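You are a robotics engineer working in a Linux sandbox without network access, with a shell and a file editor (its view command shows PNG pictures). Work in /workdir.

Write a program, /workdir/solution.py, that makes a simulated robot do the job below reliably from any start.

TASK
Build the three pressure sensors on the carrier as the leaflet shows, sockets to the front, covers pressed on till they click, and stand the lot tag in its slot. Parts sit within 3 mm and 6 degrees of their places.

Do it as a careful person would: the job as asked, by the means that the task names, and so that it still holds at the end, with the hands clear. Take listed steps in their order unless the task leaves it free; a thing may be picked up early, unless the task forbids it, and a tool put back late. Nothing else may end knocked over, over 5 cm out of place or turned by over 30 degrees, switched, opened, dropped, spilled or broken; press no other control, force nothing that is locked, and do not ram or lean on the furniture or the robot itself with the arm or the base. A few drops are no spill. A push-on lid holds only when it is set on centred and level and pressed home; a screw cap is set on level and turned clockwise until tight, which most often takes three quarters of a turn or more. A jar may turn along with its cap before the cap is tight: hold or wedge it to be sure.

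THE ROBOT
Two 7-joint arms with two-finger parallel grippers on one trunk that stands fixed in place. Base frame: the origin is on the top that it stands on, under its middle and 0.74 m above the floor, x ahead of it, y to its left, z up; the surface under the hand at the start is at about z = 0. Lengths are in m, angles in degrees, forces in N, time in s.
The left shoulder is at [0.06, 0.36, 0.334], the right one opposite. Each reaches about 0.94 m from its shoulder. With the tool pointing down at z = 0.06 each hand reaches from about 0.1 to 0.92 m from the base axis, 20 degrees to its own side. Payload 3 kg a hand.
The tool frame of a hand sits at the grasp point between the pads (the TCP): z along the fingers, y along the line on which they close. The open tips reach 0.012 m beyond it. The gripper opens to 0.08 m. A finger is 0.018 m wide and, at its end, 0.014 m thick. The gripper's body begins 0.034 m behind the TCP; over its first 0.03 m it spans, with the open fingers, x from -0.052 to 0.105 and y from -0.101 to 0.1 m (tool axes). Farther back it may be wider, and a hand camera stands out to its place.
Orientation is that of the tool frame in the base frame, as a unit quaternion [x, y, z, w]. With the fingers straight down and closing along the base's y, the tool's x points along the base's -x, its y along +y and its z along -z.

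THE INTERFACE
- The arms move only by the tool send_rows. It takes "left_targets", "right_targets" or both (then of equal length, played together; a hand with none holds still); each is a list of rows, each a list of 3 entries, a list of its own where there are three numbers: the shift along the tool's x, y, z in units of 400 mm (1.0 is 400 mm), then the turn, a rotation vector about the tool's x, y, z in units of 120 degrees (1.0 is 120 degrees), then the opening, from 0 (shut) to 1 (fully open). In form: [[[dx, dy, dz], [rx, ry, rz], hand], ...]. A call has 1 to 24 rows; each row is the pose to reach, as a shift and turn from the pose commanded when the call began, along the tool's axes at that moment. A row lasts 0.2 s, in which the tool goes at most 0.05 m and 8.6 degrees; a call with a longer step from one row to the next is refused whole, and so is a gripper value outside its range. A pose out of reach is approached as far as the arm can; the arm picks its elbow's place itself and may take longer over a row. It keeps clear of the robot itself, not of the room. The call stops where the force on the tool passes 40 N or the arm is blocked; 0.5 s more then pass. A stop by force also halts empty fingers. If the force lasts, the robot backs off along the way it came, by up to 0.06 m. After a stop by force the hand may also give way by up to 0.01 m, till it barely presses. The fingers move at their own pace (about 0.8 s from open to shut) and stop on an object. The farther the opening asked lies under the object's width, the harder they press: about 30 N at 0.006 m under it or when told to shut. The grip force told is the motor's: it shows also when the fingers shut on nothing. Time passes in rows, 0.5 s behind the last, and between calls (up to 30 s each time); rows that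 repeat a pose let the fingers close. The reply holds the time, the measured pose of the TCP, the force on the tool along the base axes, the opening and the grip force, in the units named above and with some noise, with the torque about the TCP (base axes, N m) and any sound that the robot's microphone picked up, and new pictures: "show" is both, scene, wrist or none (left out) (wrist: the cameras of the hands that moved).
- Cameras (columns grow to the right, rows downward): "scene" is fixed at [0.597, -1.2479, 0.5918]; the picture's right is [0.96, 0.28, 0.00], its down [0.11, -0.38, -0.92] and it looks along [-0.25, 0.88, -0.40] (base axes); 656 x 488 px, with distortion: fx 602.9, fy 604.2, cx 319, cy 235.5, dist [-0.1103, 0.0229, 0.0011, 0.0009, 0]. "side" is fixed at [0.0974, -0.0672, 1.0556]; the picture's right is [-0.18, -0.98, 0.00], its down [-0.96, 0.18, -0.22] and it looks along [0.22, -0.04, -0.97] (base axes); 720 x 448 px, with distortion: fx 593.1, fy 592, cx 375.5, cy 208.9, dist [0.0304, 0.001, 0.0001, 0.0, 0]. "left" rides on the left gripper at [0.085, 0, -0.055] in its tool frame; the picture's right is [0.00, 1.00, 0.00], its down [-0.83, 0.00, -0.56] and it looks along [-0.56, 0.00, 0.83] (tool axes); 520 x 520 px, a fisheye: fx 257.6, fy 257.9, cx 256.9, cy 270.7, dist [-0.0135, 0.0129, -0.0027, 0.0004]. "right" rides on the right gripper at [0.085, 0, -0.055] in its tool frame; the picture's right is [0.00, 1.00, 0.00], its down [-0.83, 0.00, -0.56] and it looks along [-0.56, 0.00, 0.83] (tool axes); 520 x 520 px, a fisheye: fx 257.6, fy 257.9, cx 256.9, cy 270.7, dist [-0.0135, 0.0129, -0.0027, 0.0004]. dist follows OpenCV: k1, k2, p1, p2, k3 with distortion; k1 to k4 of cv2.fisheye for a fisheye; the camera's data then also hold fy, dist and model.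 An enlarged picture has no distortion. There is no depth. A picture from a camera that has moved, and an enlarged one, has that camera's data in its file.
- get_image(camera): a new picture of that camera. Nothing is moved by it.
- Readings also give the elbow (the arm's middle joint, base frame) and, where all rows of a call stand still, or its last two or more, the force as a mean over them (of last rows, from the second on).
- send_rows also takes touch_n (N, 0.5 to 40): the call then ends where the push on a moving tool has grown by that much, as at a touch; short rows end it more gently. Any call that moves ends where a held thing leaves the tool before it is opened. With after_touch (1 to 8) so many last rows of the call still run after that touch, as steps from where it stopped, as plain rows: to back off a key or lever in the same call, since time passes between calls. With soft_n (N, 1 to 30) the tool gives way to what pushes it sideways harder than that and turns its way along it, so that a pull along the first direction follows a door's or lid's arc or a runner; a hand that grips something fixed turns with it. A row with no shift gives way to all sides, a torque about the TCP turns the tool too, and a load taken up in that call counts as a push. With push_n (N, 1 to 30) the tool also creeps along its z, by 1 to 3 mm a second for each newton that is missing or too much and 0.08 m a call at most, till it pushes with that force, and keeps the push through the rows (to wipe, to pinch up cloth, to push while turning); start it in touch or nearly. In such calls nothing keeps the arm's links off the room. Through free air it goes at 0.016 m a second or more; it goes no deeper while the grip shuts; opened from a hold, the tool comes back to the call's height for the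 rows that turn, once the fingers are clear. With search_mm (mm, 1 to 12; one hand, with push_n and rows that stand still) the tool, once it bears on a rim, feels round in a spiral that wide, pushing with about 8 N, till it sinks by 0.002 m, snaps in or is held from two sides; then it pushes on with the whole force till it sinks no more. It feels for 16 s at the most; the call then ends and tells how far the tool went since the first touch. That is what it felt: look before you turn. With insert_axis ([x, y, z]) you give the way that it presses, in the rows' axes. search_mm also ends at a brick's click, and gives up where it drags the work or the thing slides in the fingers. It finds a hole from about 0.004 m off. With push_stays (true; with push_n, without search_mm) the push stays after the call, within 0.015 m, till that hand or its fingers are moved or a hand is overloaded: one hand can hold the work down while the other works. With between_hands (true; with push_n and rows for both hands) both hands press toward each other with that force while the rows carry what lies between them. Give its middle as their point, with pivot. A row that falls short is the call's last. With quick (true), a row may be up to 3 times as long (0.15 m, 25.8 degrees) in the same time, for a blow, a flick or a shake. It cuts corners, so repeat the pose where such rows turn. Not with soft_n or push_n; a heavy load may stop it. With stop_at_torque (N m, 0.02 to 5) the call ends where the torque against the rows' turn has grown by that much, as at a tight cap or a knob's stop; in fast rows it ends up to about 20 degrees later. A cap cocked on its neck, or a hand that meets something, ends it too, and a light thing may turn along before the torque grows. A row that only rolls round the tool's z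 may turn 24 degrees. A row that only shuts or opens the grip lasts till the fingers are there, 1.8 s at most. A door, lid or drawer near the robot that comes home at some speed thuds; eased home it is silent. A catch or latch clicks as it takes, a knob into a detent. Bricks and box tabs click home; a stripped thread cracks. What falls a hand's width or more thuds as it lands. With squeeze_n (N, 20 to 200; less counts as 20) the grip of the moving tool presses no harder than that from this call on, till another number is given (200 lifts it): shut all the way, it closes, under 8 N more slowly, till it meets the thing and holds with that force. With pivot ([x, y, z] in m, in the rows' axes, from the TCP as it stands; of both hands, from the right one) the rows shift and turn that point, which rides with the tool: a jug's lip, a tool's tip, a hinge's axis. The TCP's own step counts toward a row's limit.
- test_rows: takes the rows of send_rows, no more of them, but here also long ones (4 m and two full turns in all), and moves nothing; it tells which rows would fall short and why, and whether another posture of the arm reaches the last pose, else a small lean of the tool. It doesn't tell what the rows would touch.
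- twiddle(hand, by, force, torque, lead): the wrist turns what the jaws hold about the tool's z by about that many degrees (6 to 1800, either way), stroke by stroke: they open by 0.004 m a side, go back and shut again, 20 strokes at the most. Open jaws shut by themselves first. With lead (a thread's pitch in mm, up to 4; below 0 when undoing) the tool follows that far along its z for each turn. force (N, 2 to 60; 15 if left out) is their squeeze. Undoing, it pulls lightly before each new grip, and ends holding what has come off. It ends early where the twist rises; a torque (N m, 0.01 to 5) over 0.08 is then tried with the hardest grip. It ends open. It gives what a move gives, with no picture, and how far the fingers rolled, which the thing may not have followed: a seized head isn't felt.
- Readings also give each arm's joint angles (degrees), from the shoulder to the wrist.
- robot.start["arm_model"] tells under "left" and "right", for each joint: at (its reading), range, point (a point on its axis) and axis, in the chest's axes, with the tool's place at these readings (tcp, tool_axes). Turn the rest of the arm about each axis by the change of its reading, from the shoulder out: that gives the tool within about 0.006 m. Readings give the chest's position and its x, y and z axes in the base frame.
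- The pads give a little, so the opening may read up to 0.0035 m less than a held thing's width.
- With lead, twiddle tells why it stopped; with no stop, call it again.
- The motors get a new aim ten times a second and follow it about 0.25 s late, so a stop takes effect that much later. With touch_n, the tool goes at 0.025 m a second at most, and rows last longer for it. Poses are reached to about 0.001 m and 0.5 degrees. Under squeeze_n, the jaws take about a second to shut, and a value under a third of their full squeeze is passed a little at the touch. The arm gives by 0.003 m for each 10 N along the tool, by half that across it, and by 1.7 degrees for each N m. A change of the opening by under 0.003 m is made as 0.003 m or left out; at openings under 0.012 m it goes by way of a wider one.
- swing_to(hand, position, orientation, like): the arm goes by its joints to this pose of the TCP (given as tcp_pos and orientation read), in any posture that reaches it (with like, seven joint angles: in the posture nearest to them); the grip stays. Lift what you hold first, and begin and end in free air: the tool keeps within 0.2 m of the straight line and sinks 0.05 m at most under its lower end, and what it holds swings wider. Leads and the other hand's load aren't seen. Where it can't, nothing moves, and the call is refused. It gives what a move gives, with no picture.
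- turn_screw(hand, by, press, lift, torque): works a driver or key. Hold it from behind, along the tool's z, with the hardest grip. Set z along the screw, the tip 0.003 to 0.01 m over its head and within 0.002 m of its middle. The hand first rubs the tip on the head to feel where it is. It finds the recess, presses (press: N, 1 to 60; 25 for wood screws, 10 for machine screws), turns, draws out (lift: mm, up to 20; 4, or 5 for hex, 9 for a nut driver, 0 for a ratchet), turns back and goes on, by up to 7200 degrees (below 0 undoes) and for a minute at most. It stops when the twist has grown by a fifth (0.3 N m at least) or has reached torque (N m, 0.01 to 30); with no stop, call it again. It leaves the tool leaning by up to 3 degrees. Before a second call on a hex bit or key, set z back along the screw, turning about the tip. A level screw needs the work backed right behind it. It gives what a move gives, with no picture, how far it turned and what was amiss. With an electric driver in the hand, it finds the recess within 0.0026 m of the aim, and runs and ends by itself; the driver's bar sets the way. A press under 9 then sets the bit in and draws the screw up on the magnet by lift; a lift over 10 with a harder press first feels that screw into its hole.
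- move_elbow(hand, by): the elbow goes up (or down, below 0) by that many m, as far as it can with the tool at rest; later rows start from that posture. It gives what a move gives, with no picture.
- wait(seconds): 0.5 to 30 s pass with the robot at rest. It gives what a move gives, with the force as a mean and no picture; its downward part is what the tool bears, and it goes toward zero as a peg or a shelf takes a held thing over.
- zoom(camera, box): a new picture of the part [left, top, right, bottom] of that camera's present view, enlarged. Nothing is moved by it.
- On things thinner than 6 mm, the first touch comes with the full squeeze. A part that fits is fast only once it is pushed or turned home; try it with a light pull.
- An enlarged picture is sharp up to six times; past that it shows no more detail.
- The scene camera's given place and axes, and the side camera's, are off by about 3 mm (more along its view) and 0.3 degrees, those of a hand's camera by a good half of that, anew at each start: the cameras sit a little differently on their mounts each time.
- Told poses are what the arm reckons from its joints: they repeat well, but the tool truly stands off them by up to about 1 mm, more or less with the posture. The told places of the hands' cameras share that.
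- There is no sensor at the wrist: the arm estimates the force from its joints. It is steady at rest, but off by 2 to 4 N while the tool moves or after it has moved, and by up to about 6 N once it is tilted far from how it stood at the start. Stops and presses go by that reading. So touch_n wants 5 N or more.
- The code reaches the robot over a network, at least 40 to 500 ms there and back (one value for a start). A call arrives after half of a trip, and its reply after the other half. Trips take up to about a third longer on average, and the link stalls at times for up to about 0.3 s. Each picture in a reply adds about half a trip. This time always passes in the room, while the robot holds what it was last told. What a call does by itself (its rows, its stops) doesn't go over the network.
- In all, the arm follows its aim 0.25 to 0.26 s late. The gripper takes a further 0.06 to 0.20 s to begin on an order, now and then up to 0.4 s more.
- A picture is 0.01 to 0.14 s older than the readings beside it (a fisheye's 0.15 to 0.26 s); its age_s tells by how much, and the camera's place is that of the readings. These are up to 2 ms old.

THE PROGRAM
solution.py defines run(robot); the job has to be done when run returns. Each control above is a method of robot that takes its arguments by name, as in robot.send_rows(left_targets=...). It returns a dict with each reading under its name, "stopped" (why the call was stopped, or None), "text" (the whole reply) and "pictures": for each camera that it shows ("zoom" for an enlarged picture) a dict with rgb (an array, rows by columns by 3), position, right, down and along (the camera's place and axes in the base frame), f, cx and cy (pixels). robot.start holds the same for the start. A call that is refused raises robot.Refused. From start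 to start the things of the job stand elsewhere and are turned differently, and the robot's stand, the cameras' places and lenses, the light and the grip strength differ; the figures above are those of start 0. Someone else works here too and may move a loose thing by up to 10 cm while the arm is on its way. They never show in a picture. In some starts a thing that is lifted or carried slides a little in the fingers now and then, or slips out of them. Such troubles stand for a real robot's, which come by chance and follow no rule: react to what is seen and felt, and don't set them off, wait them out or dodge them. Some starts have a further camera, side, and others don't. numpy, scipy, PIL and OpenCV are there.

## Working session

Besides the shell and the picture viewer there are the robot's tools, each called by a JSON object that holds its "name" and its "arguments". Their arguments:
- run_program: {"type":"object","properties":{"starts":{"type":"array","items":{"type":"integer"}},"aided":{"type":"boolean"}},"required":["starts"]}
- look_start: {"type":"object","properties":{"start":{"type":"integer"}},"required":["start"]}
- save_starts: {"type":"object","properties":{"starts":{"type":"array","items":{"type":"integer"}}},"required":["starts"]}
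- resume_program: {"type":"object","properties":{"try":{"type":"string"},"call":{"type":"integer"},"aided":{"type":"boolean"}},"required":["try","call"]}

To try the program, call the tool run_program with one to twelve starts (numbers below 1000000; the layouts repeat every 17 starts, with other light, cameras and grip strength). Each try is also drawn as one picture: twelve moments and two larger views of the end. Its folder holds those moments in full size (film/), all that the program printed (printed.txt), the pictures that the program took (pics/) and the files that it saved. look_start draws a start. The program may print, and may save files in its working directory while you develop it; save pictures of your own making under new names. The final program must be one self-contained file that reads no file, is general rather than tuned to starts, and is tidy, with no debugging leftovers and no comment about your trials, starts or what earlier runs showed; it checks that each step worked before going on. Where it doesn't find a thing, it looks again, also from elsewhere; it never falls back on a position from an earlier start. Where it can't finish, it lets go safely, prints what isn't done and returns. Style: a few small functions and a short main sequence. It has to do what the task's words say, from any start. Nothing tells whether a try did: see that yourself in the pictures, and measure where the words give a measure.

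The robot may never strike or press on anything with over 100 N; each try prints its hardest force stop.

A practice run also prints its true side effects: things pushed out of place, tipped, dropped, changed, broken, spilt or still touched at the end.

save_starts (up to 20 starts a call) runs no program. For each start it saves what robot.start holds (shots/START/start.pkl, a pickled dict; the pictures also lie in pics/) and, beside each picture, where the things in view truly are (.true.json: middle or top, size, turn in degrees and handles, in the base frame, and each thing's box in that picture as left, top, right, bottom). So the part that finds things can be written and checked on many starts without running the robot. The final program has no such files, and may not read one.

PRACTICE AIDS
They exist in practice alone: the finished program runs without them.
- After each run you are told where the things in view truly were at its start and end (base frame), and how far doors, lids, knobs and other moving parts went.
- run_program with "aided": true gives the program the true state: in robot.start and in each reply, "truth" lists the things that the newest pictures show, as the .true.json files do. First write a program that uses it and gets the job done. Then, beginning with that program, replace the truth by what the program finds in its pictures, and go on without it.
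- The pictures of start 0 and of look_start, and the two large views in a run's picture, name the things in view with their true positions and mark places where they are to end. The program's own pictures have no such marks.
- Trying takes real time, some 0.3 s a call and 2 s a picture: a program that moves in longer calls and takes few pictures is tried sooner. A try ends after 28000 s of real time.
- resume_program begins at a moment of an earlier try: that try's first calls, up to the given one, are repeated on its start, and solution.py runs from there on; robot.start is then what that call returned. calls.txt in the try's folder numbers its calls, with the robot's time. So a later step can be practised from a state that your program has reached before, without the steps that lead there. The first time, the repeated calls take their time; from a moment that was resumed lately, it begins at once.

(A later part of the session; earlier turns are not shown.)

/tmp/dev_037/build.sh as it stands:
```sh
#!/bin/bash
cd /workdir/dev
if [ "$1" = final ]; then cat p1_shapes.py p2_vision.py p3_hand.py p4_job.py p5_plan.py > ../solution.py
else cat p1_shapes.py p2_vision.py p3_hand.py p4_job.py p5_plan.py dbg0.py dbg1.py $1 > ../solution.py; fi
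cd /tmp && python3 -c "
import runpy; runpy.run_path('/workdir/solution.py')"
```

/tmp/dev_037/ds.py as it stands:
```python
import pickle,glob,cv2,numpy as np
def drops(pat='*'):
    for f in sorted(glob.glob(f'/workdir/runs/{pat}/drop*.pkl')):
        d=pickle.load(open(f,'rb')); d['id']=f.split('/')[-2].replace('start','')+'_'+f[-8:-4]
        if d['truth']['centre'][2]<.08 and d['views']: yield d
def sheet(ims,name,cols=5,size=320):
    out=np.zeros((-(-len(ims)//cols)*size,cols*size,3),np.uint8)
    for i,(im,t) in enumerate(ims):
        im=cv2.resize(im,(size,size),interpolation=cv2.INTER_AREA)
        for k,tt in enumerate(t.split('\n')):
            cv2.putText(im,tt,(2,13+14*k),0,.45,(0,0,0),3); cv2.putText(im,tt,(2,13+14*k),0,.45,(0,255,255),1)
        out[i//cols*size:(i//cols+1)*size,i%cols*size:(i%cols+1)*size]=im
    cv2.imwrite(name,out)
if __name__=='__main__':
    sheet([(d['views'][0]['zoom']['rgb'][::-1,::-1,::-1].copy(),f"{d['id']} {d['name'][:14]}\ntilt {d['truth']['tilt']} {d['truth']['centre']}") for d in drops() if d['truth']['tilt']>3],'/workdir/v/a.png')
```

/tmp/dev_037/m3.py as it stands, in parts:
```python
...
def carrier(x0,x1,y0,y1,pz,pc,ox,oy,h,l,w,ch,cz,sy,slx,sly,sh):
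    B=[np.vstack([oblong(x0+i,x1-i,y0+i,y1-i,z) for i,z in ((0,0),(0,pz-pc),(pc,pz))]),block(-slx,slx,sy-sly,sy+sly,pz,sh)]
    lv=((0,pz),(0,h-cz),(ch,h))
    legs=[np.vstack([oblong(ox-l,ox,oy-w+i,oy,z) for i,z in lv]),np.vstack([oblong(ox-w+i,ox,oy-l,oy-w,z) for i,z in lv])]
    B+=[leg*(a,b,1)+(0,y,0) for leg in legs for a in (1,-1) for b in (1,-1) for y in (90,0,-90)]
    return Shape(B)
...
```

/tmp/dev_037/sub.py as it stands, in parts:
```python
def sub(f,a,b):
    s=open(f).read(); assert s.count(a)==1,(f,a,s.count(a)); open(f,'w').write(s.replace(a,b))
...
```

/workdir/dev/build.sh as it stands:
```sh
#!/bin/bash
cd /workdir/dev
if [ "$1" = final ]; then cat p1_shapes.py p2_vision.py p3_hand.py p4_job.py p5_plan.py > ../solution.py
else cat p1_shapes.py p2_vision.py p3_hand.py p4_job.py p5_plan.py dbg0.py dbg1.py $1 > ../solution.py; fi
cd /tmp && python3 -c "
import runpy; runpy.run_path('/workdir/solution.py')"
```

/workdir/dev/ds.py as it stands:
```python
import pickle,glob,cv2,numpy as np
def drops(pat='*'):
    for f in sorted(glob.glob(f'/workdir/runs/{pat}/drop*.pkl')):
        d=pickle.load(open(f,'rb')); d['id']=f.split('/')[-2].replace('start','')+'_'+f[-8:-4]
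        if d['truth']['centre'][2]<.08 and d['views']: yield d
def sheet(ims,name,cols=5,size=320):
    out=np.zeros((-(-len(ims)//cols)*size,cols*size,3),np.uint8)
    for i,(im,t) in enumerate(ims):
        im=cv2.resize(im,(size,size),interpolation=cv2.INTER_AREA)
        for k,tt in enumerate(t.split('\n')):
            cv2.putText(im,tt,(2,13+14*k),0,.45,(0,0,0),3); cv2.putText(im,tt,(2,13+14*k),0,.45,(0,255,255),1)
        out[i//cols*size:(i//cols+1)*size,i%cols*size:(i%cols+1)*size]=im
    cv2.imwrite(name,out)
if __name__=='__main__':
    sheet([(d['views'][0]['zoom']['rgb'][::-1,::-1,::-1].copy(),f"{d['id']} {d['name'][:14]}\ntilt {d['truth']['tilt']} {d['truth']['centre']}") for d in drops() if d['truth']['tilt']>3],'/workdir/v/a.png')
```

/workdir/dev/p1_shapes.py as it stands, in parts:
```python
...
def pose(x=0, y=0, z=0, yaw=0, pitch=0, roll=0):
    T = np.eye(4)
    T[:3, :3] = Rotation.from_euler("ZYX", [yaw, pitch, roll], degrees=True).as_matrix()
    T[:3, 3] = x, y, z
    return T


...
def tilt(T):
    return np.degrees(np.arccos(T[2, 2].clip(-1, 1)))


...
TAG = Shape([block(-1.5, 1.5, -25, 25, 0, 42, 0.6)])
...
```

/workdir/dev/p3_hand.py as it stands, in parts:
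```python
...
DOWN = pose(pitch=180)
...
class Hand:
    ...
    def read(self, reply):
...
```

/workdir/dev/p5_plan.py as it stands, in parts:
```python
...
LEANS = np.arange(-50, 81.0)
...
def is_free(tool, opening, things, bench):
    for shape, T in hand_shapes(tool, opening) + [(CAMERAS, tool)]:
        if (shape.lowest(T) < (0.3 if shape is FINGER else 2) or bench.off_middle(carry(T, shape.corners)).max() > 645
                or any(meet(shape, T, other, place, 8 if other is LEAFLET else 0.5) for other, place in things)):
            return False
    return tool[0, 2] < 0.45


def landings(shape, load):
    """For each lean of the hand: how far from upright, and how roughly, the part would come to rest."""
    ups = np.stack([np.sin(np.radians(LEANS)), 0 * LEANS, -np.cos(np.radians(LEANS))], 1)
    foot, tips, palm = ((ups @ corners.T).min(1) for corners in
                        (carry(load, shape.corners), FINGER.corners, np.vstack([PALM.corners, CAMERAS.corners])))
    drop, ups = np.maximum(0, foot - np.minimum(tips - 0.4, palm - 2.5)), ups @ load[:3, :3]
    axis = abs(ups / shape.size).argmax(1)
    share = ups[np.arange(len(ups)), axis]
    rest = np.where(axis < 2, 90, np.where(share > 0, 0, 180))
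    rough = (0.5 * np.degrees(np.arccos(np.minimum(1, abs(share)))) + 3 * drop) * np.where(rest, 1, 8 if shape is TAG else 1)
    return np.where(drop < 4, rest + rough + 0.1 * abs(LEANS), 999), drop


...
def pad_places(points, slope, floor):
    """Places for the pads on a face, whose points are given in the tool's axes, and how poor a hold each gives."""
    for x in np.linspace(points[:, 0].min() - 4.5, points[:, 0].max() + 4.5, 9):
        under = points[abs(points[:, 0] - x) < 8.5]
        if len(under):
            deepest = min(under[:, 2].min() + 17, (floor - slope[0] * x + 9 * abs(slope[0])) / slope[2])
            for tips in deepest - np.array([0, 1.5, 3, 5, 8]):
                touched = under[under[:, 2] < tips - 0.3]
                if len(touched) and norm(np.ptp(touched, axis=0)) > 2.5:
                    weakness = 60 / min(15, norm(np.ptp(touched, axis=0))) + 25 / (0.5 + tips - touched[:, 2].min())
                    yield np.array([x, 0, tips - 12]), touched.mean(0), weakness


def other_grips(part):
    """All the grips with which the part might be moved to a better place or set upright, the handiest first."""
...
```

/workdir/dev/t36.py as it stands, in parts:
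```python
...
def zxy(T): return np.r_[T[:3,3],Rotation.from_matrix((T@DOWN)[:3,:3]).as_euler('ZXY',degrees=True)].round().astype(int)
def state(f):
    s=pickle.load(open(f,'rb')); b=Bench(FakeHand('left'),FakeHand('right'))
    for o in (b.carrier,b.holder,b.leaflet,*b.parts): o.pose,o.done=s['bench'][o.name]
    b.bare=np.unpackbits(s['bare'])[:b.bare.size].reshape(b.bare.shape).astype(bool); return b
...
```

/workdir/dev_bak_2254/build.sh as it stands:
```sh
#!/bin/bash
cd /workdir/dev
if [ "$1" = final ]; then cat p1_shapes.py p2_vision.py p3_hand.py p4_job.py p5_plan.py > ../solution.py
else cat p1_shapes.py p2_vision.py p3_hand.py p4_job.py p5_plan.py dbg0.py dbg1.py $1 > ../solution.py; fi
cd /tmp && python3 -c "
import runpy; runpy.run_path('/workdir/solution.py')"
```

```bash
cd /workdir; cat dev/lib.py; cat > dev/t37.py <<'E'
exec(open('/workdir/dev/t36.py').read().split("if __name__")[0])
d='042_start15'; b=state(sorted(glob.glob(f'/workdir/runs/{d}/state*.pkl'))[0])
for o in b.parts[:-1]: o.pose,o.done=o.goal,True
p=b.parts[-1]
for yaw in (0,180):
  p.pose=pose(380,-200+b.carrier.pose[1,3]-100,1.5,yaw,90)@pose(*-TAG.middle)
  G=other_grips(p)
  for g in G[:14]:
    c,dr=landings(TAG,g.load); k=c.argmin(); T=pose(pitch=LEANS[k])@DOWN@g.load
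    print(zxy(p.pose@g.tool)[3:], g.tool[:3,3].round(1), 'best',LEANS[k],c[k].round(1),'drop',dr[k].round(1),'tilt',tilt(T).round(1), 'drops',dr[k:k+6].round(1))
  print()
E
python3 dev/t37.py
```

```text
exec(open('/workdir/dev/off.py').read()+''.join(open(f'/workdir/dev/{f}.py').read() for f in('p3_hand','p4_job','p5_plan')))
from ds import *
STALE=('025_14_0280','025_14_0559','025_14_0842','025_14_0700')
class FakeHand(Hand):
    def __init__(s,side): s.side=side; s.outward=np.sign(BASES[side][1]); s.pose=pose(370,300*s.outward,250)@DOWN; s.part=None
    def reaches(s,way,spare): return True
def holder_of(s):
    h=[t for t in things(s%17) if 'holder' in t['name']][0]; return pose(*np.array(h['centre'][:2])*1000,0,h['yaw']+90)
def setup(d):
    b=Bench(FakeHand('left'),FakeHand('right')); all_={t.name:t for t in (b.carrier,b.holder,b.leaflet,*b.parts)}
    if 'holder' not in d['bench']: b.holder.pose=holder_of(int(d['id'].split('_')[1]))
    for n,(T,done) in d['bench'].items(): all_[n].pose,all_[n].done=T,done
    V=[{k:View(r[k],r['tool'][:3,:3]@r['err'],hand_at(r['tool'],r['width'])) for k in('wide','zoom') if k in r} for r in d['views']]
    return b,all_[d['name']],V
def centre(sh,T): return carry(T,(sh.corners.min(0)+sh.corners.max(0))/2)
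def good(d,p,T,a=8,l=5): return abs(tilt(T)-d['truth']['tilt'])<a and norm(centre(p.shape,T)-np.array(d['truth']['centre'])*1000)<l
def pmap(f,L):
    from multiprocessing import Pool; cv2.setNumThreads(1)
    with Pool(2) as P: return P.map(f,L,1)
def load_rec(f):
    d=pickle.load(open(f,'rb')); s=int(f.split('start')[1].split('/')[0])
    b=Bench(FakeHand('left'),FakeHand('right')); all_={t.name:t for t in (b.carrier,b.holder,b.leaflet,*b.parts)}
    for n,(T,done) in d['bench'].items(): all_[n].pose,all_[n].done=T,done
    if 'holder' not in d['bench']:
        b.holder.pose=holder_of(s)
        if not all_['lot tag'].done and d['name']!='lot tag': all_['lot tag'].pose=b.holder.pose@pose(90,0,6)
    V=[]
    for cam,eye,scr in d['views']:
        v=View(cam,0,list(zip((PALM,FINGER,FINGER),scr))); v.eye=eye; v.gains=d['gains']; V.append(v)
    p=all_[d['name']]; k='cell' if p.kind is CELLS else p.name.split()[-1]
    c=[t for t in d['truth'] if t['name'].endswith(k) and (k in('cell','tag') or t['name'].startswith(p.paint))]
    d['t']=min(c,key=lambda t:norm(np.array(t['centre'])*1000-d['spot'])) if c else None
    return d,b,p,V
[ 0  0 80] [-9.9  0.  26.3] best -10.0 1.0 drop 0.0 tilt 0.0 drops [0. 0. 0. 0. 0. 0.]
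[ 0  0 80] [-10.2   0.   27.8] best -10.0 1.0 drop 0.0 tilt 0.0 drops [0. 0. 0. 0. 0. 0.]
[ 0  0 80] [-9.9  0.  39.1] best -10.0 1.0 drop 0.0 tilt 0.0 drops [0. 0. 0. 0. 0. 0.]
[ 0  0 80] [-10.2   0.   40.6] best -10.0 1.0 drop 0.0 tilt 0.0 drops [0. 0. 0. 0. 0. 0.]
[ 0  0 75] [-10.8   0.   20.5] best -15.0 1.5 drop 0.0 tilt 0.0 drops [0. 0. 0. 0. 0. 0.]
[ 0  0 75] [-10.8   0.   30.7] best -15.0 1.5 drop 0.0 tilt 0.0 drops [0. 0. 0. 0. 0. 0.]
[ 0  0 80] [-10.5   0.   29.3] best -10.0 1.0 drop 0.0 tilt 0.0 drops [0. 0. 0. 0. 0. 0.]
[ 0  0 75] [-10.8   0.   40.9] best -15.0 1.5 drop 0.0 tilt 0.0 drops [0. 0. 0. 0. 0. 0.]
[ 0  0 70] [-11.6   0.   17.1] best -20.0 2.0 drop 0.0 tilt 0.0 drops [0. 0. 0. 0. 0. 0.]
[ 0  0 80] [-10.5   0.   42.1] best -10.0 1.0 drop 0.0 tilt 0.0 drops [0. 0. 0. 0. 0. 0.]
[ 0  0 70] [-11.6   0.   26. ] best -20.0 2.0 drop 0.0 tilt 0.0 drops [0. 0. 0. 0. 0. 0.]
[ 0  0 65] [-12.2   0.   30.9] best -25.0 2.5 drop 0.0 tilt 0.0 drops [0. 0. 0. 0. 0. 0.]
[ 0  0 70] [-11.6   0.   43.8] best -20.0 2.0 drop 0.0 tilt 0.0 drops [0. 0. 0. 0. 0. 0.]
[ 0  0 70] [-11.6   0.   34.9] best -20.0 2.0 drop 0.0 tilt 0.0 drops [0. 0. 0. 0. 0. 0.]

[  0   0 -15] [-12.9   0.   36.9] best 71.0 23.1 drop 0.0 tilt 4.0 drops [0.  0.8 2.  3.3 4.5 5.7]
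[  0   0 -20] [-13.4   0.   32.2] best 66.0 22.6 drop 0.0 tilt 4.0 drops [0.  0.2 1.5 2.8 4.1 5.4]
[  0   0 -25] [-13.7   0.   27.4] best 62.0 18.2 drop 0.0 tilt 3.0 drops [0.  0.8 2.1 3.5 4.8 6.1]
[0 0 0] [-11.   0.  21.] best 0.0 90.0 drop 0.0 tilt 90.0 drops [0. 0. 0. 0. 0. 0.]
[0 0 0] [-11.    0.   14.9] best 0.0 90.0 drop 0.0 tilt 90.0 drops [0. 0. 0. 0. 0. 0.]
[0 0 0] [-11.    0.   27.1] best 0.0 90.0 drop 0.0 tilt 90.0 drops [0. 0. 0. 0. 0. 0.]
[ 0  0 -5] [-11.7   0.   22. ] best -5.0 90.5 drop 0.0 tilt 90.0 drops [0. 0. 0. 0. 0. 0.]
[0 0 5] [-11.7   0.   20. ] best 5.0 90.5 drop 0.0 tilt 90.0 drops [0. 0. 0. 0. 0. 0.]
[ 0  0 -5] [-11.7   0.   15.9] best -5.0 90.5 drop 0.0 tilt 90.0 drops [0. 0. 0. 0. 0. 0.]
[0 0 5] [-11.7   0.   26.1] best 5.0 90.5 drop 0.0 tilt 90.0 drops [0. 0. 0. 0. 0. 0.]
[0 0 0] [-11.    0.   33.3] best 0.0 90.0 drop 0.0 tilt 90.0 drops [0. 0. 0. 0. 0. 0.]
[0 0 0] [-11.    0.    8.7] best 0.0 90.0 drop 0.0 tilt 90.0 drops [0. 0. 0. 0. 0. 0.]
[ 0  0 -5] [-11.7   0.   28.2] best -5.0 90.5 drop 0.0 tilt 90.0 drops [0. 0. 0. 0. 0. 0.]
[0 0 5] [-11.7   0.   13.8] best 5.0 90.5 drop 0.0 tilt 90.0 drops [0. 0. 0. 0. 0. 0.]
```

```bash
cd /workdir; cat > dev/t37.py <<'E'
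exec(open('/workdir/dev/t36.py').read().split("if __name__")[0])
d='042_start15'; b=state(sorted(glob.glob(f'/workdir/runs/{d}/state*.pkl'))[0])
for o in b.parts[:-1]: o.pose,o.done=o.goal,True
p=b.parts[-1]
for yaw in (180,):
  p.pose=pose(450,-100,1.5,yaw,90)@pose(*-TAG.middle)
  G=other_grips(p)
  for g in G[:24]:
    c,dr=landings(TAG,g.load); k=c.argmin(); T=pose(pitch=LEANS[k])@DOWN@g.load
    print(zxy(p.pose@g.tool)[3:], g.tool[:3,3].round(1), 'best',LEANS[k],c[k].round(1),'drop',dr[k].round(1),'tilt',tilt(T).round(1), 'drops',dr[k:k+6].round(1), is_free(p.pose@g.tool,53,[],b))
  print()
E
python3 dev/t37.py; python3 dev/t36.py
```

```text
[180   0  80] [-9.9  0.  26.3] best -10.0 1.0 drop 0.0 tilt 0.0 drops [0. 0. 0. 0. 0. 0.] False
[180   0  80] [-10.2   0.   27.8] best -10.0 1.0 drop 0.0 tilt 0.0 drops [0. 0. 0. 0. 0. 0.] False
[180   0  75] [-10.8   0.   20.5] best -15.0 1.5 drop 0.0 tilt 0.0 drops [0. 0. 0. 0. 0. 0.] False
[180   0  80] [-9.9  0.  39.1] best -10.0 1.0 drop 0.0 tilt 0.0 drops [0. 0. 0. 0. 0. 0.] False
[-180    0   70] [-11.6   0.   17.1] best -20.0 2.0 drop 0.0 tilt 0.0 drops [0. 0. 0. 0. 0. 0.] False
[180   0  75] [-10.8   0.   30.7] best -15.0 1.5 drop 0.0 tilt 0.0 drops [0. 0. 0. 0. 0. 0.] False
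[180   0  80] [-10.2   0.   40.6] best -10.0 1.0 drop 0.0 tilt 0.0 drops [0. 0. 0. 0. 0. 0.] False
[180   0  80] [-10.5   0.   29.3] best -10.0 1.0 drop 0.0 tilt 0.0 drops [0. 0. 0. 0. 0. 0.] False
[-180    0   70] [-11.6   0.   26. ] best -20.0 2.0 drop 0.0 tilt 0.0 drops [0. 0. 0. 0. 0. 0.] False
[-180    0   65] [-12.2   0.   30.9] best -25.0 2.5 drop 0.0 tilt 0.0 drops [0. 0. 0. 0. 0. 0.] False
[  0   0 -30] [-13.9   0.   22.6] best 58.0 13.8 drop 0.0 tilt 2.0 drops [0.  1.2 2.6 4.  5.4 6.8] False
[180   0  75] [-10.8   0.   40.9] best -15.0 1.5 drop 0.0 tilt 0.0 drops [0. 0. 0. 0. 0. 0.] False
[-180    0   65] [-12.2   0.   22.8] best -25.0 2.5 drop 0.0 tilt 0.0 drops [0. 0. 0. 0. 0. 0.] False
[180   0  75] [-11.2   0.   22. ] best -15.0 1.5 drop 0.0 tilt 0.0 drops [0. 0. 0. 0. 0. 0.] False
[-180    0   70] [-11.6   0.   34.9] best -20.0 2.0 drop 0.0 tilt 0.0 drops [0. 0. 0. 0. 0. 0.] False
[-180    0   70] [-11.6   0.   43.8] best -20.0 2.0 drop 0.0 tilt 0.0 drops [0. 0. 0. 0. 0. 0.] False
[180   0  80] [-10.5   0.   42.1] best -10.0 1.0 drop 0.0 tilt 0.0 drops [0. 0. 0. 0. 0. 0.] False
[  0   0 -25] [-13.7   0.   27.4] best 62.0 18.2 drop 0.0 tilt 3.0 drops [0.  0.8 2.1 3.5 4.8 6.1] True
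[  0   0 -20] [-13.4   0.   32.2] best 66.0 22.6 drop 0.0 tilt 4.0 drops [0.  0.2 1.5 2.8 4.1 5.4] True
[180   0  75] [-11.2   0.   32.2] best -15.0 1.5 drop 0.0 tilt 0.0 drops [0. 0. 0. 0. 0. 0.] False
[-180    0   65] [-12.2   0.   39.1] best -25.0 2.5 drop 0.0 tilt 0.0 drops [0. 0. 0. 0. 0. 0.] False
[  0   0 -15] [-12.9   0.   36.9] best 71.0 23.1 drop 0.0 tilt 4.0 drops [0.  0.8 2.  3.3 4.5 5.7] True
[180   0  75] [-11.2   0.   42.4] best -15.0 1.5 drop 0.0 tilt 0.0 drops [0. 0. 0. 0. 0. 0.] False
[0 0 0] [-11.   0.  21.] best 0.0 90.0 drop 0.0 tilt 90.0 drops [0. 0. 0. 0. 0. 0.] True

start15 [405. -71.] [[  1   0 -15] -> [ 437  -71 -105   71] t4] direct 0s
start15 [388. -64.] [[15  0  0] -> [ 420  -60 -135    0] t90] [[ 45   0 -15] -> [ 437  -71 -105   71] t4] direct 1s
start16 [ 407. -261.] [[122   0 -25] -> [ 433 -268  120   62] t3] direct 0s
start16 [ 302. -315.] [[-40   0  30] -> [ 480 -321  -90   30] t90] [[  0   0 -20] -> [ 477 -332 -105   66] t4] direct 1s
start2 [ 437. -308.] [[-110    0  -25] -> [ 433 -288  120   62] t3] direct 0s
start2 [ 385. -167.] [[29  0  0] -> [ 420 -300    0    0] t90] [[180   0 -25] -> [ 413 -288  120   62] t3] direct 1s
start0 [ 432. -256.] [[74  0  0] -> [ 440 -220  -45    0] t90] [[ 45   0 -20] -> [ 457 -208  105   66] t4] direct 1s
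start0 [ 420. -259.] [[ 96   0 -20] -> [ 457 -208  105   66] t4] direct 0s
start9 [ 382. -218.] [[69  0  0] -> [ 420 -200   90    0] t90] [[  0   0 -15] -> [ 417 -209  105   71] t4] direct 1s
start9 [ 396. -165.] [[ 45   0 -15] -> [ 417 -209  105   71] t4] direct 0s
start11 [ 408. -290.] [[17  0  0] -> [ 440 -280 -135    0] t90] [[ 45   0 -15] -> [ 437 -311 -105   71] t4] direct 1s
start11 [ 389. -287.] [[62  0  0] -> [ 440 -240  -60    0] t90] [[ 30   0 -15] -> [ 437 -251 -105   71] t4] direct 1s
start12 [414. -57.] [[18  0  0] -> [ 420  -60 -150    0] t90] [[ 30   0 -25] -> [433 -68 120  62] t3] direct 1s
start12 [430. -55.] [[ 69   0 -25] -> [433 -68 120  62] t3] direct 0s
start14 [391. -61.] [[-15   0   0] -> [ 420  -60 -150    0] t90] [[ 30   0 -25] -> [433 -68 120  62] t3] direct 1s
start14 [ 430. -101.] [[2 0 0] -> [ 420  -80 -150    0] t90] [[ 30   0 -25] -> [433 -68 120  62] t3] direct 1s
```

```bash
cd /workdir; cat dev/sub.py; python3 - <<'E'
exec(open('/workdir/dev/sub.py').read())
sub('p5_plan.py','points[:, 0].max() + 4.5, 9):','points[:, 0].max() + 4.5, 9 + 8 * (np.ptp(points[:, 0]) > 25)):') if 0 else None
E
sed -i 's/points\[:, 0\].max() + 4.5, 9):/points[:, 0].max() + 4.5, 13):/; s/norm(np.ptp(touched, axis=0)) > 2.5:/norm(np.ptp(touched, axis=0)) > 1.9:/' dev/p5_plan.py; python3 dev/t37.py | grep True;  python3 dev/t36.py
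```

```text
def sub(f,a,b):
    s=open(f).read(); assert s.count(a)==1,(f,a,s.count(a)); open(f,'w').write(s.replace(a,b))
def put(f,name,text):
    """replace top-level def name by text"""
    import re
    s=open(f).read(); m=re.search(r'^def '+name+r'\(.*?(?=^\S|\Z)',s[:],re.S|re.M) 
    i=s.index('\ndef '+name+'(')+1; j=re.search(r'\n\n\n|\Z',s[i:]).start()+i
    open(f,'w').write(s[:i]+text.strip('\n')+(s[j:] if j<len(s) else '\n'))
[  0   0 -25] [-13.7   0.   31.6] best 65.0 6.5 drop 0.0 tilt 0.0 drops [0.  0.6 1.9 3.2 4.6 5.9] True
[  0   0 -25] [-13.7   0.   35.9] best 65.0 6.5 drop 0.0 tilt 0.0 drops [0.  0.  0.  0.  0.3 1.7] True
[  0   0 -20] [-13.4   0.   34.2] best 68.0 14.8 drop 0.0 tilt 2.0 drops [0.  0.7 2.  3.3 4.6 5.9] True
start15 [405. -71.] [[  1   0 -15] -> [ 437  -71 -105   71] t4] direct 1s
start15 [388. -64.] [[15  0  0] -> [ 420  -60 -135    0] t90] [[ 45   0 -15] -> [ 437  -71 -105   71] t4] direct 2s
start16 [ 407. -261.] [[122   0 -25] -> [ 436 -253 -105   65] t0] direct 1s
start16 [ 302. -315.] [[50  0  5] -> [ 489 -300    0    5] t90] [[  0   0 -25] -> [ 456 -287  105   65] t0] direct 1s
start2 [ 437. -308.] [[-110    0  -25] -> [ 436 -313 -105   65] t0] direct 0s
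start2 [ 385. -167.] [[29  0  0] -> [ 420 -300    0    0] t90] [[180   0 -25] -> [ 436 -313 -105   65] t0] direct 1s
start0 [ 432. -256.] [[74  0  0] -> [ 440 -220  -45    0] t90] [[ 45   0 -20] -> [ 457 -208  105   68] t2] direct 1s
start0 [ 420. -259.] [[ 96   0 -20] -> [ 457 -208  105   68] t2] direct 1s
start9 [ 382. -218.] [[69  0  0] -> [ 420 -200   90    0] t90] [[  0   0 -20] -> [ 417 -208  105   68] t2] direct 1s
start9 [ 396. -165.] [[ 45   0 -20] -> [ 417 -208  105   68] t2] direct 1s
start11 [ 408. -290.] [[17  0  0] -> [ 440 -280 -135    0] t90] [[ 45   0 -25] -> [ 436 -293 -105   65] t0] direct 2s
start11 [ 389. -287.] [[152   0 -25] -> [ 416 -313 -105   65] t0] direct 0s
start12 [414. -57.] [[18  0  0] -> [ 420  -60 -150    0] t90] [[ 30   0 -25] -> [ 416  -53 -105   65] t0] direct 2s
start12 [430. -55.] [[ 69   0 -25] -> [ 436  -73 -105   65] t0] direct 1s
start14 [391. -61.] [[-15   0   0] -> [ 420  -60 -150    0] t90] [[ 30   0 -25] -> [ 416  -53 -105   65] t0] direct 1s
start14 [ 430. -101.] [[2 0 0] -> [ 420  -80 -150    0] t90] [[ 30   0 -25] -> [ 416  -53 -105   65] t0] direct 1s
```

```bash
cd /workdir; sed -i 's|axis = abs(ups / shape.size).argmax(1)|axis = abs(ups / (shape.size - 1.2)).argmax(1)|' dev/p5_plan.py;  python3 dev/t36.py; dev/build.sh final; wc solution.py; awk 'length>125' solution.py | wc -l
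```

```text
start15 [405. -71.] [[  1   0 -15] -> [ 425 -100    0  -10] t85] [[  0   0 -25] -> [ 456  -93 -105   65] t0] direct 1s
start15 [388. -64.] [[15  0  0] -> [ 420  -60 -135    0] t90] [[ 45   0 -20] -> [ 437  -73 -105   70] t0] direct 2s
start16 [ 407. -261.] [[122   0 -25] -> [ 436 -253 -105   65] t0] direct 1s
start16 [ 302. -315.] [[50  0  5] -> [ 489 -300    0    5] t90] [[  0   0 -25] -> [ 456 -287  105   65] t0] direct 1s
start2 [ 437. -308.] [[-110    0  -25] -> [ 436 -313 -105   65] t0] direct 1s
start2 [ 385. -167.] [[29  0  0] -> [ 420 -300    0    0] t90] [[180   0 -25] -> [ 436 -313 -105   65] t0] direct 1s
start0 [ 432. -256.] [[74  0  0] -> [ 440 -220  -45    0] t90] [[ 45   0 -20] -> [ 457 -208  105   68] t2] direct 1s
start0 [ 420. -259.] [[ 96   0 -20] -> [ 457 -208  105   68] t2] direct 1s
start9 [ 382. -218.] [[69  0  0] -> [ 420 -200   90    0] t90] [[  0   0 -20] -> [ 417 -208  105   68] t2] direct 1s
start9 [ 396. -165.] [[ 45   0 -20] -> [ 417 -208  105   68] t2] direct 1s
start11 [ 408. -290.] [[17  0  0] -> [ 440 -280 -135    0] t90] [[ 45   0 -25] -> [ 436 -293 -105   65] t0] direct 2s
start11 [ 389. -287.] [[152   0 -25] -> [ 416 -313 -105   65] t0] direct 0s
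start12 [414. -57.] [[18  0  0] -> [ 420  -60 -150    0] t90] [[ 30   0 -25] -> [ 416  -53 -105   65] t0] direct 2s
start12 [430. -55.] [[ 69   0 -25] -> [ 436  -73 -105   65] t0] direct 1s
start14 [391. -61.] [[-15   0   0] -> [ 420  -60 -150    0] t90] [[ 30   0 -25] -> [ 416  -53 -105   65] t0] direct 1s
start14 [ 430. -101.] [[2 0 0] -> [ 420  -80 -150    0] t90] [[ 30   0 -25] -> [ 416  -53 -105   65] t0] direct 1s
 1392  8681 66353 solution.py
8
```

{"name": "run_program", "arguments": {"starts": [26,27,28,29], "aided": false}}

```text
start 26: the program ran to its end; ended at 702 s after 435 calls; force stops 0; side effects: none; picture: runs/043_start26/film.png
truly, at the start (base frame, m): lot tag middle [0.391, -0.391, 0.027], turned -113.0 degrees; white sensor housing middle [0.199, 0.295, 0.014], turned -78.0 degrees; pressure cell middle [0.282, -0.269, 0.01], turned -113.0 degrees; red sensor board middle [0.3, -0.433, 0.02], turned -113.0 degrees; black sensor housing middle [0.223, 0.427, 0.014], turned -97.0 degrees; pressure cell middle [0.254, -0.334, 0.01], turned -113.0 degrees; green sensor board middle [0.358, -0.297, 0.02], turned -113.0 degrees; blue sensor housing middle [0.253, 0.221, 0.014], turned -90.0 degrees; pressure cell middle [0.227, -0.398, 0.01], turned -113.0 degrees; yellow sensor board middle [0.329, -0.365, 0.02], turned -113.0 degrees; white sensor cover middle [0.5, 0.32, 0.005], turned -96.0 degrees; black sensor cover middle [0.423, 0.131, 0.005], turned -94.0 degrees; blue sensor cover middle [0.382, 0.358, 0.005], turned -53.0 degrees; leaflet middle [0.636, 0.012, 0.133], turned -92.0 degrees; sensor parts holder middle [0.308, -0.356, 0.008], turned -113.0 degrees
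truly, at the end (base frame, m): lot tag middle [0.285, -0.154, 0.029], turned 0.0 degrees; white sensor housing middle [0.278, 0.085, 0.022], turned -90.0 degrees; pressure cell middle [0.285, 0.085, 0.016], turned -105.0 degrees; red sensor board middle [0.285, 0.085, 0.028], turned -90.0 degrees; black sensor housing middle [0.278, -0.005, 0.022], turned -90.0 degrees; pressure cell middle [0.285, -0.006, 0.016], turned -120.0 degrees; green sensor board middle [0.284, -0.005, 0.028], turned -90.0 degrees; blue sensor housing middle [0.278, -0.095, 0.022], turned -90.0 degrees; pressure cell middle [0.285, -0.094, 0.016], turned -105.0 degrees; yellow sensor board middle [0.286, -0.094, 0.028], turned -90.0 degrees; white sensor cover middle [0.285, 0.085, 0.034], turned -90.0 degrees; black sensor cover middle [0.285, -0.005, 0.034], turned -90.0 degrees; blue sensor cover middle [0.285, -0.095, 0.034], turned -90.0 degrees; sensor parts holder middle [0.308, -0.356, 0.008], turned -113.0 degrees
yellow board: it slipped out of the fingers

start 27: the program ran to its end; ended at 807 s after 445 calls; force stops 0; side effects: none; picture: runs/043_start27/film.png
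truly, at the start (base frame, m): lot tag middle [0.372, -0.257, 0.027], turned -94.0 degrees; white sensor housing middle [0.199, 0.419, 0.014], turned -99.0 degrees; pressure cell middle [0.228, -0.177, 0.01], turned -94.0 degrees; red sensor board middle [0.3, -0.326, 0.02], turned -94.0 degrees; black sensor housing middle [0.184, 0.531, 0.014], turned -92.0 degrees; pressure cell middle [0.224, -0.247, 0.01], turned -94.0 degrees; green sensor board middle [0.309, -0.179, 0.02], turned -94.0 degrees; blue sensor housing middle [0.292, 0.329, 0.014], turned -122.0 degrees; pressure cell middle [0.219, -0.317, 0.01], turned -94.0 degrees; yellow sensor board middle [0.305, -0.252, 0.02], turned -94.0 degrees; white sensor cover middle [0.305, 0.531, 0.005], turned -93.0 degrees; black sensor cover middle [0.428, 0.299, 0.005], turned -113.0 degrees; blue sensor cover middle [0.437, 0.403, 0.005], turned -83.0 degrees; leaflet middle [0.617, 0.125, 0.133], turned -89.0 degrees; sensor parts holder middle [0.282, -0.251, 0.008], turned -94.0 degrees
truly, at the end (base frame, m): lot tag middle [0.285, -0.054, 0.029], turned 0.0 degrees; white sensor housing middle [0.278, 0.185, 0.022], turned -90.0 degrees; pressure cell middle [0.285, 0.185, 0.016], turned -101.0 degrees; red sensor board middle [0.286, 0.185, 0.028], turned -90.0 degrees; black sensor housing middle [0.278, 0.095, 0.022], turned -90.0 degrees; pressure cell middle [0.285, 0.095, 0.016], turned -115.0 degrees; green sensor board middle [0.284, 0.095, 0.028], turned -90.0 degrees; blue sensor housing middle [0.278, 0.005, 0.022], turned -90.0 degrees; pressure cell middle [0.285, 0.005, 0.016], turned -120.0 degrees; yellow sensor board middle [0.285, 0.005, 0.028], turned -90.0 degrees; white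 sensor cover middle [0.285, 0.185, 0.034], turned -90.0 degrees; black sensor cover middle [0.285, 0.095, 0.034], turned -90.0 degrees; blue sensor cover middle [0.285, 0.005, 0.034], turned -90.0 degrees; sensor parts holder middle [0.282, -0.251, 0.008], turned -94.0 degrees

start 28: the program ran to its end; ended at 605 s after 402 calls; force stops 0; side effects: none; picture: runs/043_start28/film.png
truly, at the start (base frame, m): lot tag middle [0.386, -0.42, 0.027], turned -70.0 degrees; white sensor housing middle [0.153, 0.227, 0.014], turned -118.0 degrees; pressure cell middle [0.223, -0.403, 0.01], turned -70.0 degrees; red sensor board middle [0.347, -0.512, 0.02], turned -70.0 degrees; black sensor housing middle [0.267, 0.212, 0.014], turned -65.0 degrees; pressure cell middle [0.246, -0.469, 0.01], turned -70.0 degrees; green sensor board middle [0.298, -0.372, 0.02], turned -70.0 degrees; blue sensor housing middle [0.211, 0.104, 0.014], turned -66.0 degrees; pressure cell middle [0.27, -0.535, 0.01], turned -70.0 degrees; yellow sensor board middle [0.323, -0.442, 0.02], turned -70.0 degrees; white sensor cover middle [0.304, 0.35, 0.005], turned -95.0 degrees; black sensor cover middle [0.397, 0.081, 0.005], turned -83.0 degrees; blue sensor cover middle [0.387, 0.177, 0.005], turned -95.0 degrees; leaflet middle [0.622, -0.234, 0.133], turned -86.0 degrees; sensor parts holder middle [0.301, -0.45, 0.008], turned -70.0 degrees
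truly, at the end (base frame, m): lot tag middle [0.285, -0.254, 0.029], turned 0.0 degrees; white sensor housing middle [0.278, -0.015, 0.022], turned -90.0 degrees; pressure cell middle [0.285, -0.015, 0.016], turned -95.0 degrees; red sensor board middle [0.285, -0.015, 0.028], turned -90.0 degrees; black sensor housing middle [0.278, -0.105, 0.022], turned -90.0 degrees; pressure cell middle [0.285, -0.105, 0.016], turned -79.0 degrees; green sensor board middle [0.285, -0.105, 0.028], turned -90.0 degrees; blue sensor housing middle [0.278, -0.195, 0.022], turned -90.0 degrees; pressure cell middle [0.286, -0.195, 0.016], turned -71.0 degrees; yellow sensor board middle [0.286, -0.195, 0.028], turned -90.0 degrees; white sensor cover middle [0.285, -0.015, 0.034], turned -90.0 degrees; black sensor cover middle [0.285, -0.105, 0.034], turned -90.0 degrees; blue sensor cover middle [0.285, -0.195, 0.034], turned -90.0 degrees; sensor parts holder middle [0.301, -0.449, 0.008], turned -70.0 degrees; leaflet middle [0.622, -0.234, 0.133], turned -86.0 degrees

start 29: the program ran to its end; ended at 621 s after 418 calls; force stops 0; side effects: none; picture: runs/043_start29/film.png
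truly, at the start (base frame, m): lot tag middle [0.397, -0.23, 0.027], turned -63.0 degrees; white sensor housing middle [0.248, 0.409, 0.014], turned -85.0 degrees; pressure cell middle [0.233, -0.234, 0.01], turned -63.0 degrees; red sensor board middle [0.37, -0.326, 0.02], turned -63.0 degrees; black sensor housing middle [0.287, 0.521, 0.014], turned -71.0 degrees; pressure cell middle [0.265, -0.297, 0.01], turned -63.0 degrees; green sensor board middle [0.304, -0.194, 0.02], turned -63.0 degrees; blue sensor housing middle [0.138, 0.177, 0.014], turned -104.0 degrees; pressure cell middle [0.296, -0.359, 0.01], turned -63.0 degrees; yellow sensor board middle [0.337, -0.26, 0.02], turned -63.0 degrees; white sensor cover middle [0.422, 0.499, 0.005], turned -88.0 degrees; black sensor cover middle [0.42, 0.297, 0.005], turned -81.0 degrees; blue sensor cover middle [0.398, 0.403, 0.005], turned -66.0 degrees; leaflet middle [0.615, 0.036, 0.133], turned -84.0 degrees; sensor parts holder middle [0.317, -0.271, 0.008], turned -63.0 degrees
truly, at the end (base frame, m): lot tag middle [0.285, -0.054, 0.029], turned 0.0 degrees; white sensor housing middle [0.278, 0.185, 0.022], turned -90.0 degrees; pressure cell middle [0.286, 0.186, 0.016], turned -78.0 degrees; red sensor board middle [0.285, 0.186, 0.028], turned -90.0 degrees; black sensor housing middle [0.278, 0.095, 0.022], turned -90.0 degrees; pressure cell middle [0.285, 0.095, 0.016], turned -78.0 degrees; green sensor board middle [0.285, 0.095, 0.028], turned -90.0 degrees; blue sensor housing middle [0.278, 0.005, 0.022], turned -90.0 degrees; pressure cell middle [0.285, 0.005, 0.016], turned -77.0 degrees; yellow sensor board middle [0.285, 0.004, 0.028], turned -90.0 degrees; white sensor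 cover middle [0.285, 0.185, 0.034], turned -90.0 degrees; black sensor cover middle [0.285, 0.095, 0.034], turned -90.0 degrees; blue sensor cover middle [0.285, 0.005, 0.034], turned -90.0 degrees; sensor parts holder middle [0.317, -0.271, 0.008], turned -63.0 degrees
```

View /workdir/runs/043_start26/film.png

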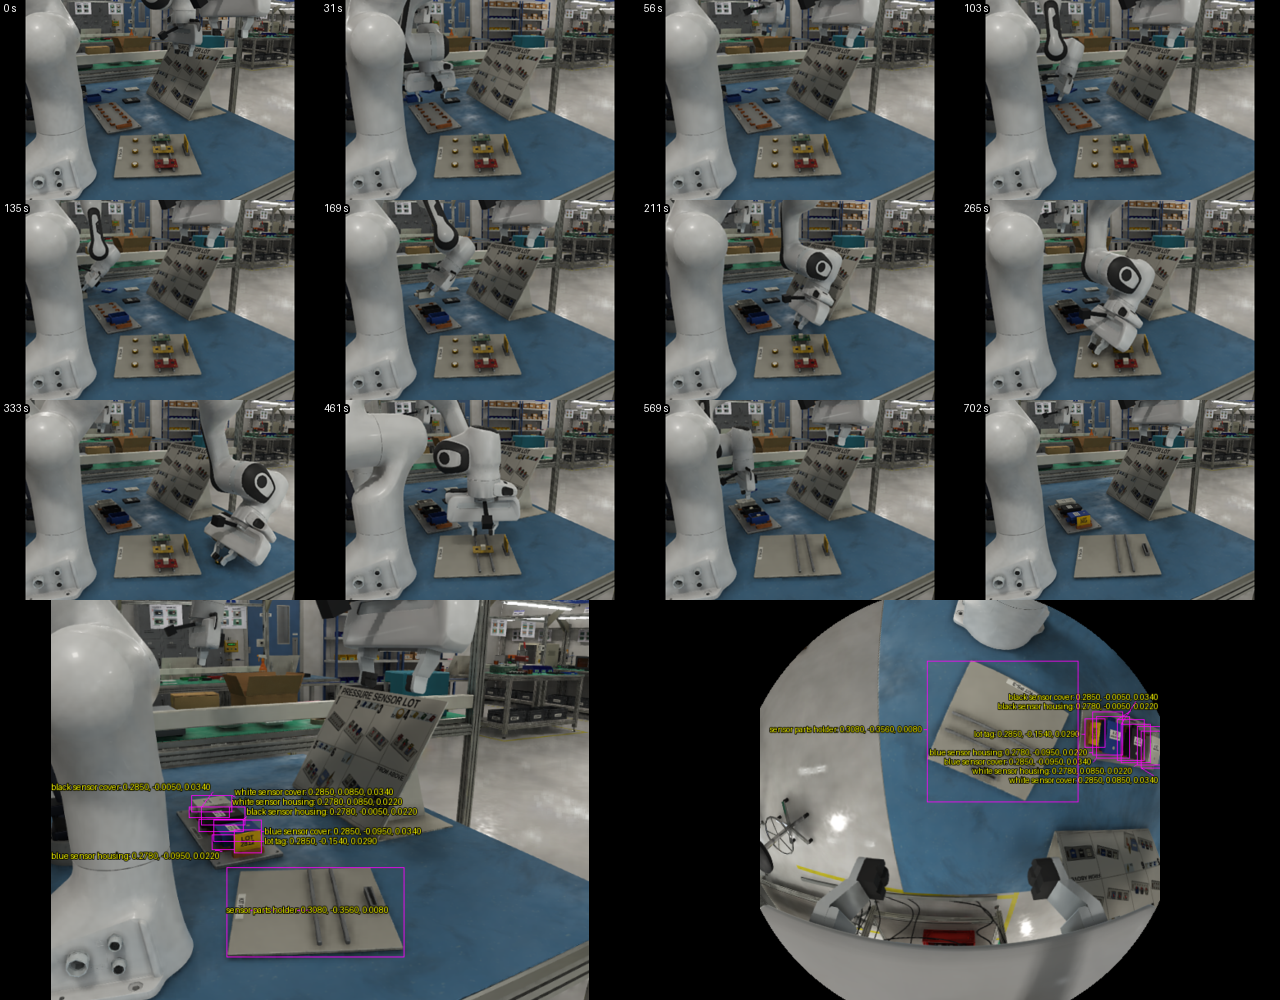

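```bash
cd /workdir; cp solution.py dev/old/final_043.py; ls runs/043_start26 runs/043_start26/pics | head -30; head -5 runs/043_start26/calls.txt; grep -c snap runs/043_start*/calls.txt; ls v
```

```text
runs/043_start26:
calls.txt
film
film.png
pics
printed.txt
solution.py

runs/043_start26/pics:
000_left.json
000_left.png
000_right.json
000_right.png
000_scene.json
000_scene.png
000_side.json
000_side.png
009_left.json
009_left.png
017_right.json
017_right.png
021_right.json
021_right.png
029_left.json
029_left.png
033_left.json
033_left.png
039_left.json
039_left.png
045_left.json
1 0.8 s send_rows
2 2.0 s swing_to
3 2.9 s send_rows
4 4.2 s send_rows
5 6.3 s swing_to
runs/043_start26/calls.txt:0
runs/043_start27/calls.txt:0
runs/043_start28/calls.txt:0
runs/043_start29/calls.txt:0
a.png
b.png
c.png
d.png
e.png
f.png
scene0.png
scene1.png
scene2.png
side0.png
side1.png
side2.png
```

```bash
cd /workdir; ls shots | tr '\n' ' '; ls shots/1 shots/1/pics; python3 - <<'E'
import json,glob,cv2,numpy as np
tiles=[]
for s in range(17):
    best=None
    for f in glob.glob(f'/workdir/shots/{s}/**/*.true.json',recursive=True):
        d=json.load(open(f)); d=d if isinstance(d,list) else d.get('things',d)
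        for t in d:
            if 'leaflet' in t['name'] and 'scene' in f:
                best=(f,t)
    if best is None: print(s,'none'); continue
    f,t=best
    if s==0: print(t)
    im=cv2.imread(f.replace('.true.json','.png')); b=[int(v) for v in t['box']]
    tiles.append(cv2.resize(im[max(0,b[1]):b[3],max(0,b[0]):b[2]],(300,300),interpolation=cv2.INTER_CUBIC))
while len(tiles)%6: tiles.append(0*tiles[0])
cv2.imwrite('/workdir/v/b.png',np.vstack([np.hstack(tiles[i:i+6]) for i in range(0,len(tiles),6)]))
E
```

```text
0 1 10 11 12 13 14 15 16 2 3 4 5 6 7 8 9 shots/1:
pics
start.pkl

shots/1/pics:
000_left.json
000_left.png
000_left.true.json
000_right.json
000_right.png
000_right.true.json
000_scene.json
000_scene.png
000_scene.true.json
000_side.json
000_side.png
000_side.true.json
{'name': 'leaflet', 'centre': [0.638, -0.168, 0.133], 'size': [0.42, 0.193, 0.265], 'yaw': -89.0, 'tilt': 0, 'foot_top_z': [0.0, 0.265], 'box': [429, 149, 547, 376]}
```

View /workdir/v/b.png

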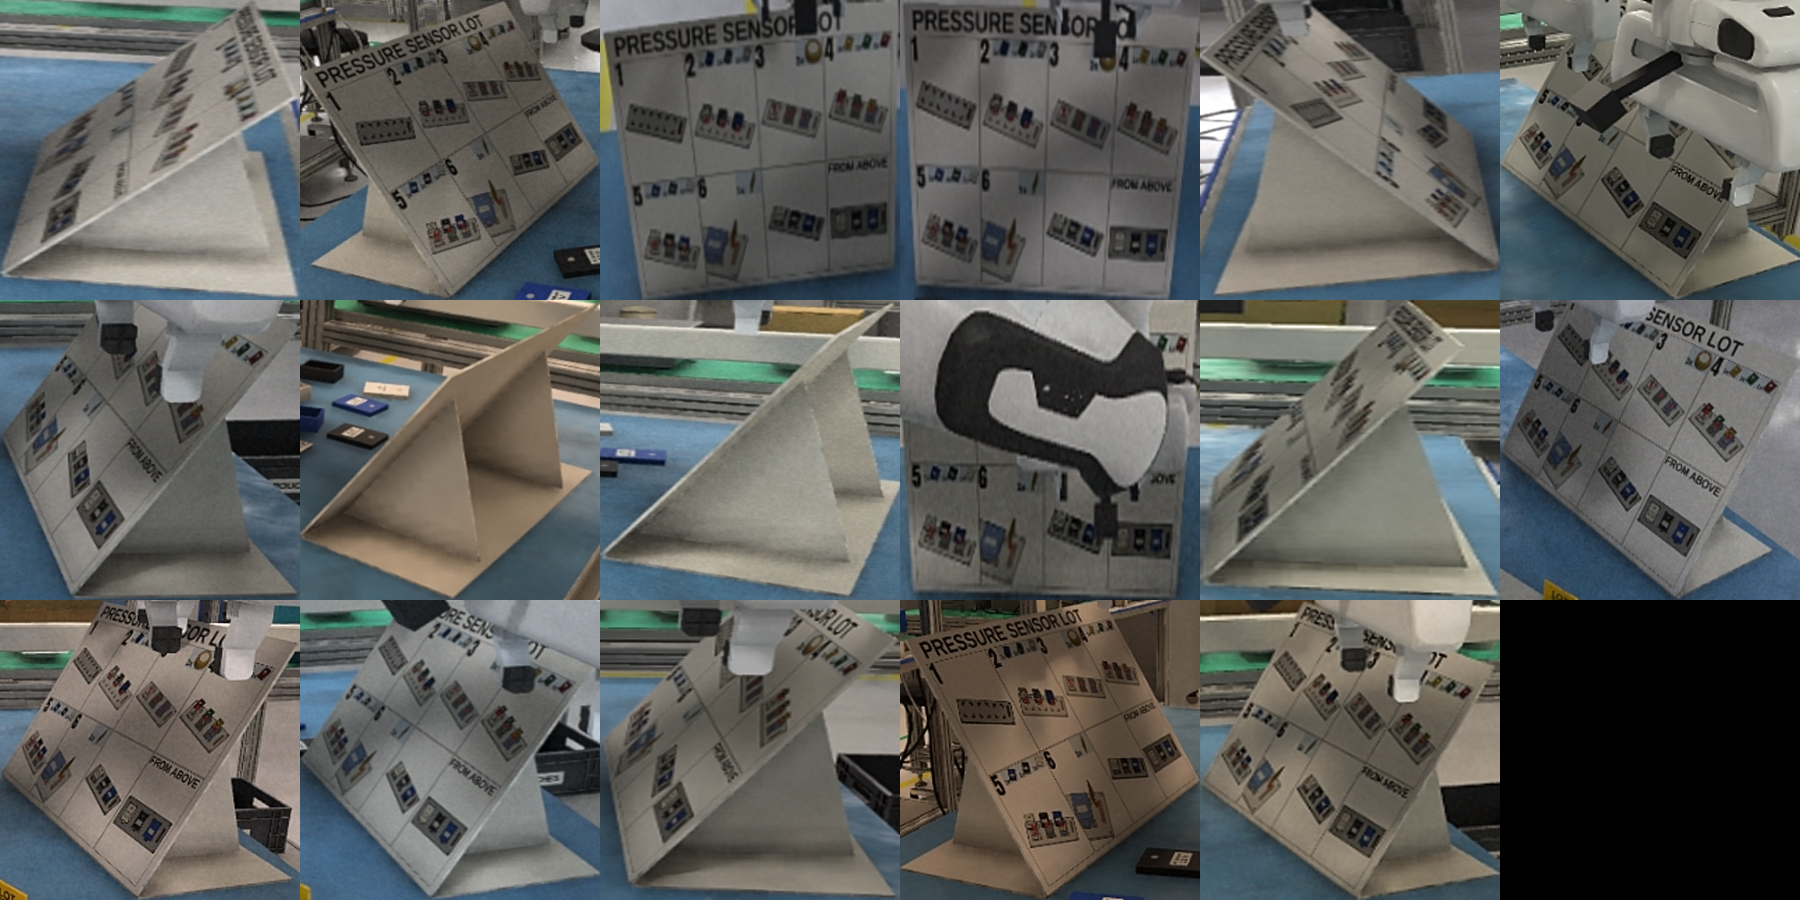

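```bash
cd /workdir; dev/build.sh drop.py
```

```text
(no output)
```

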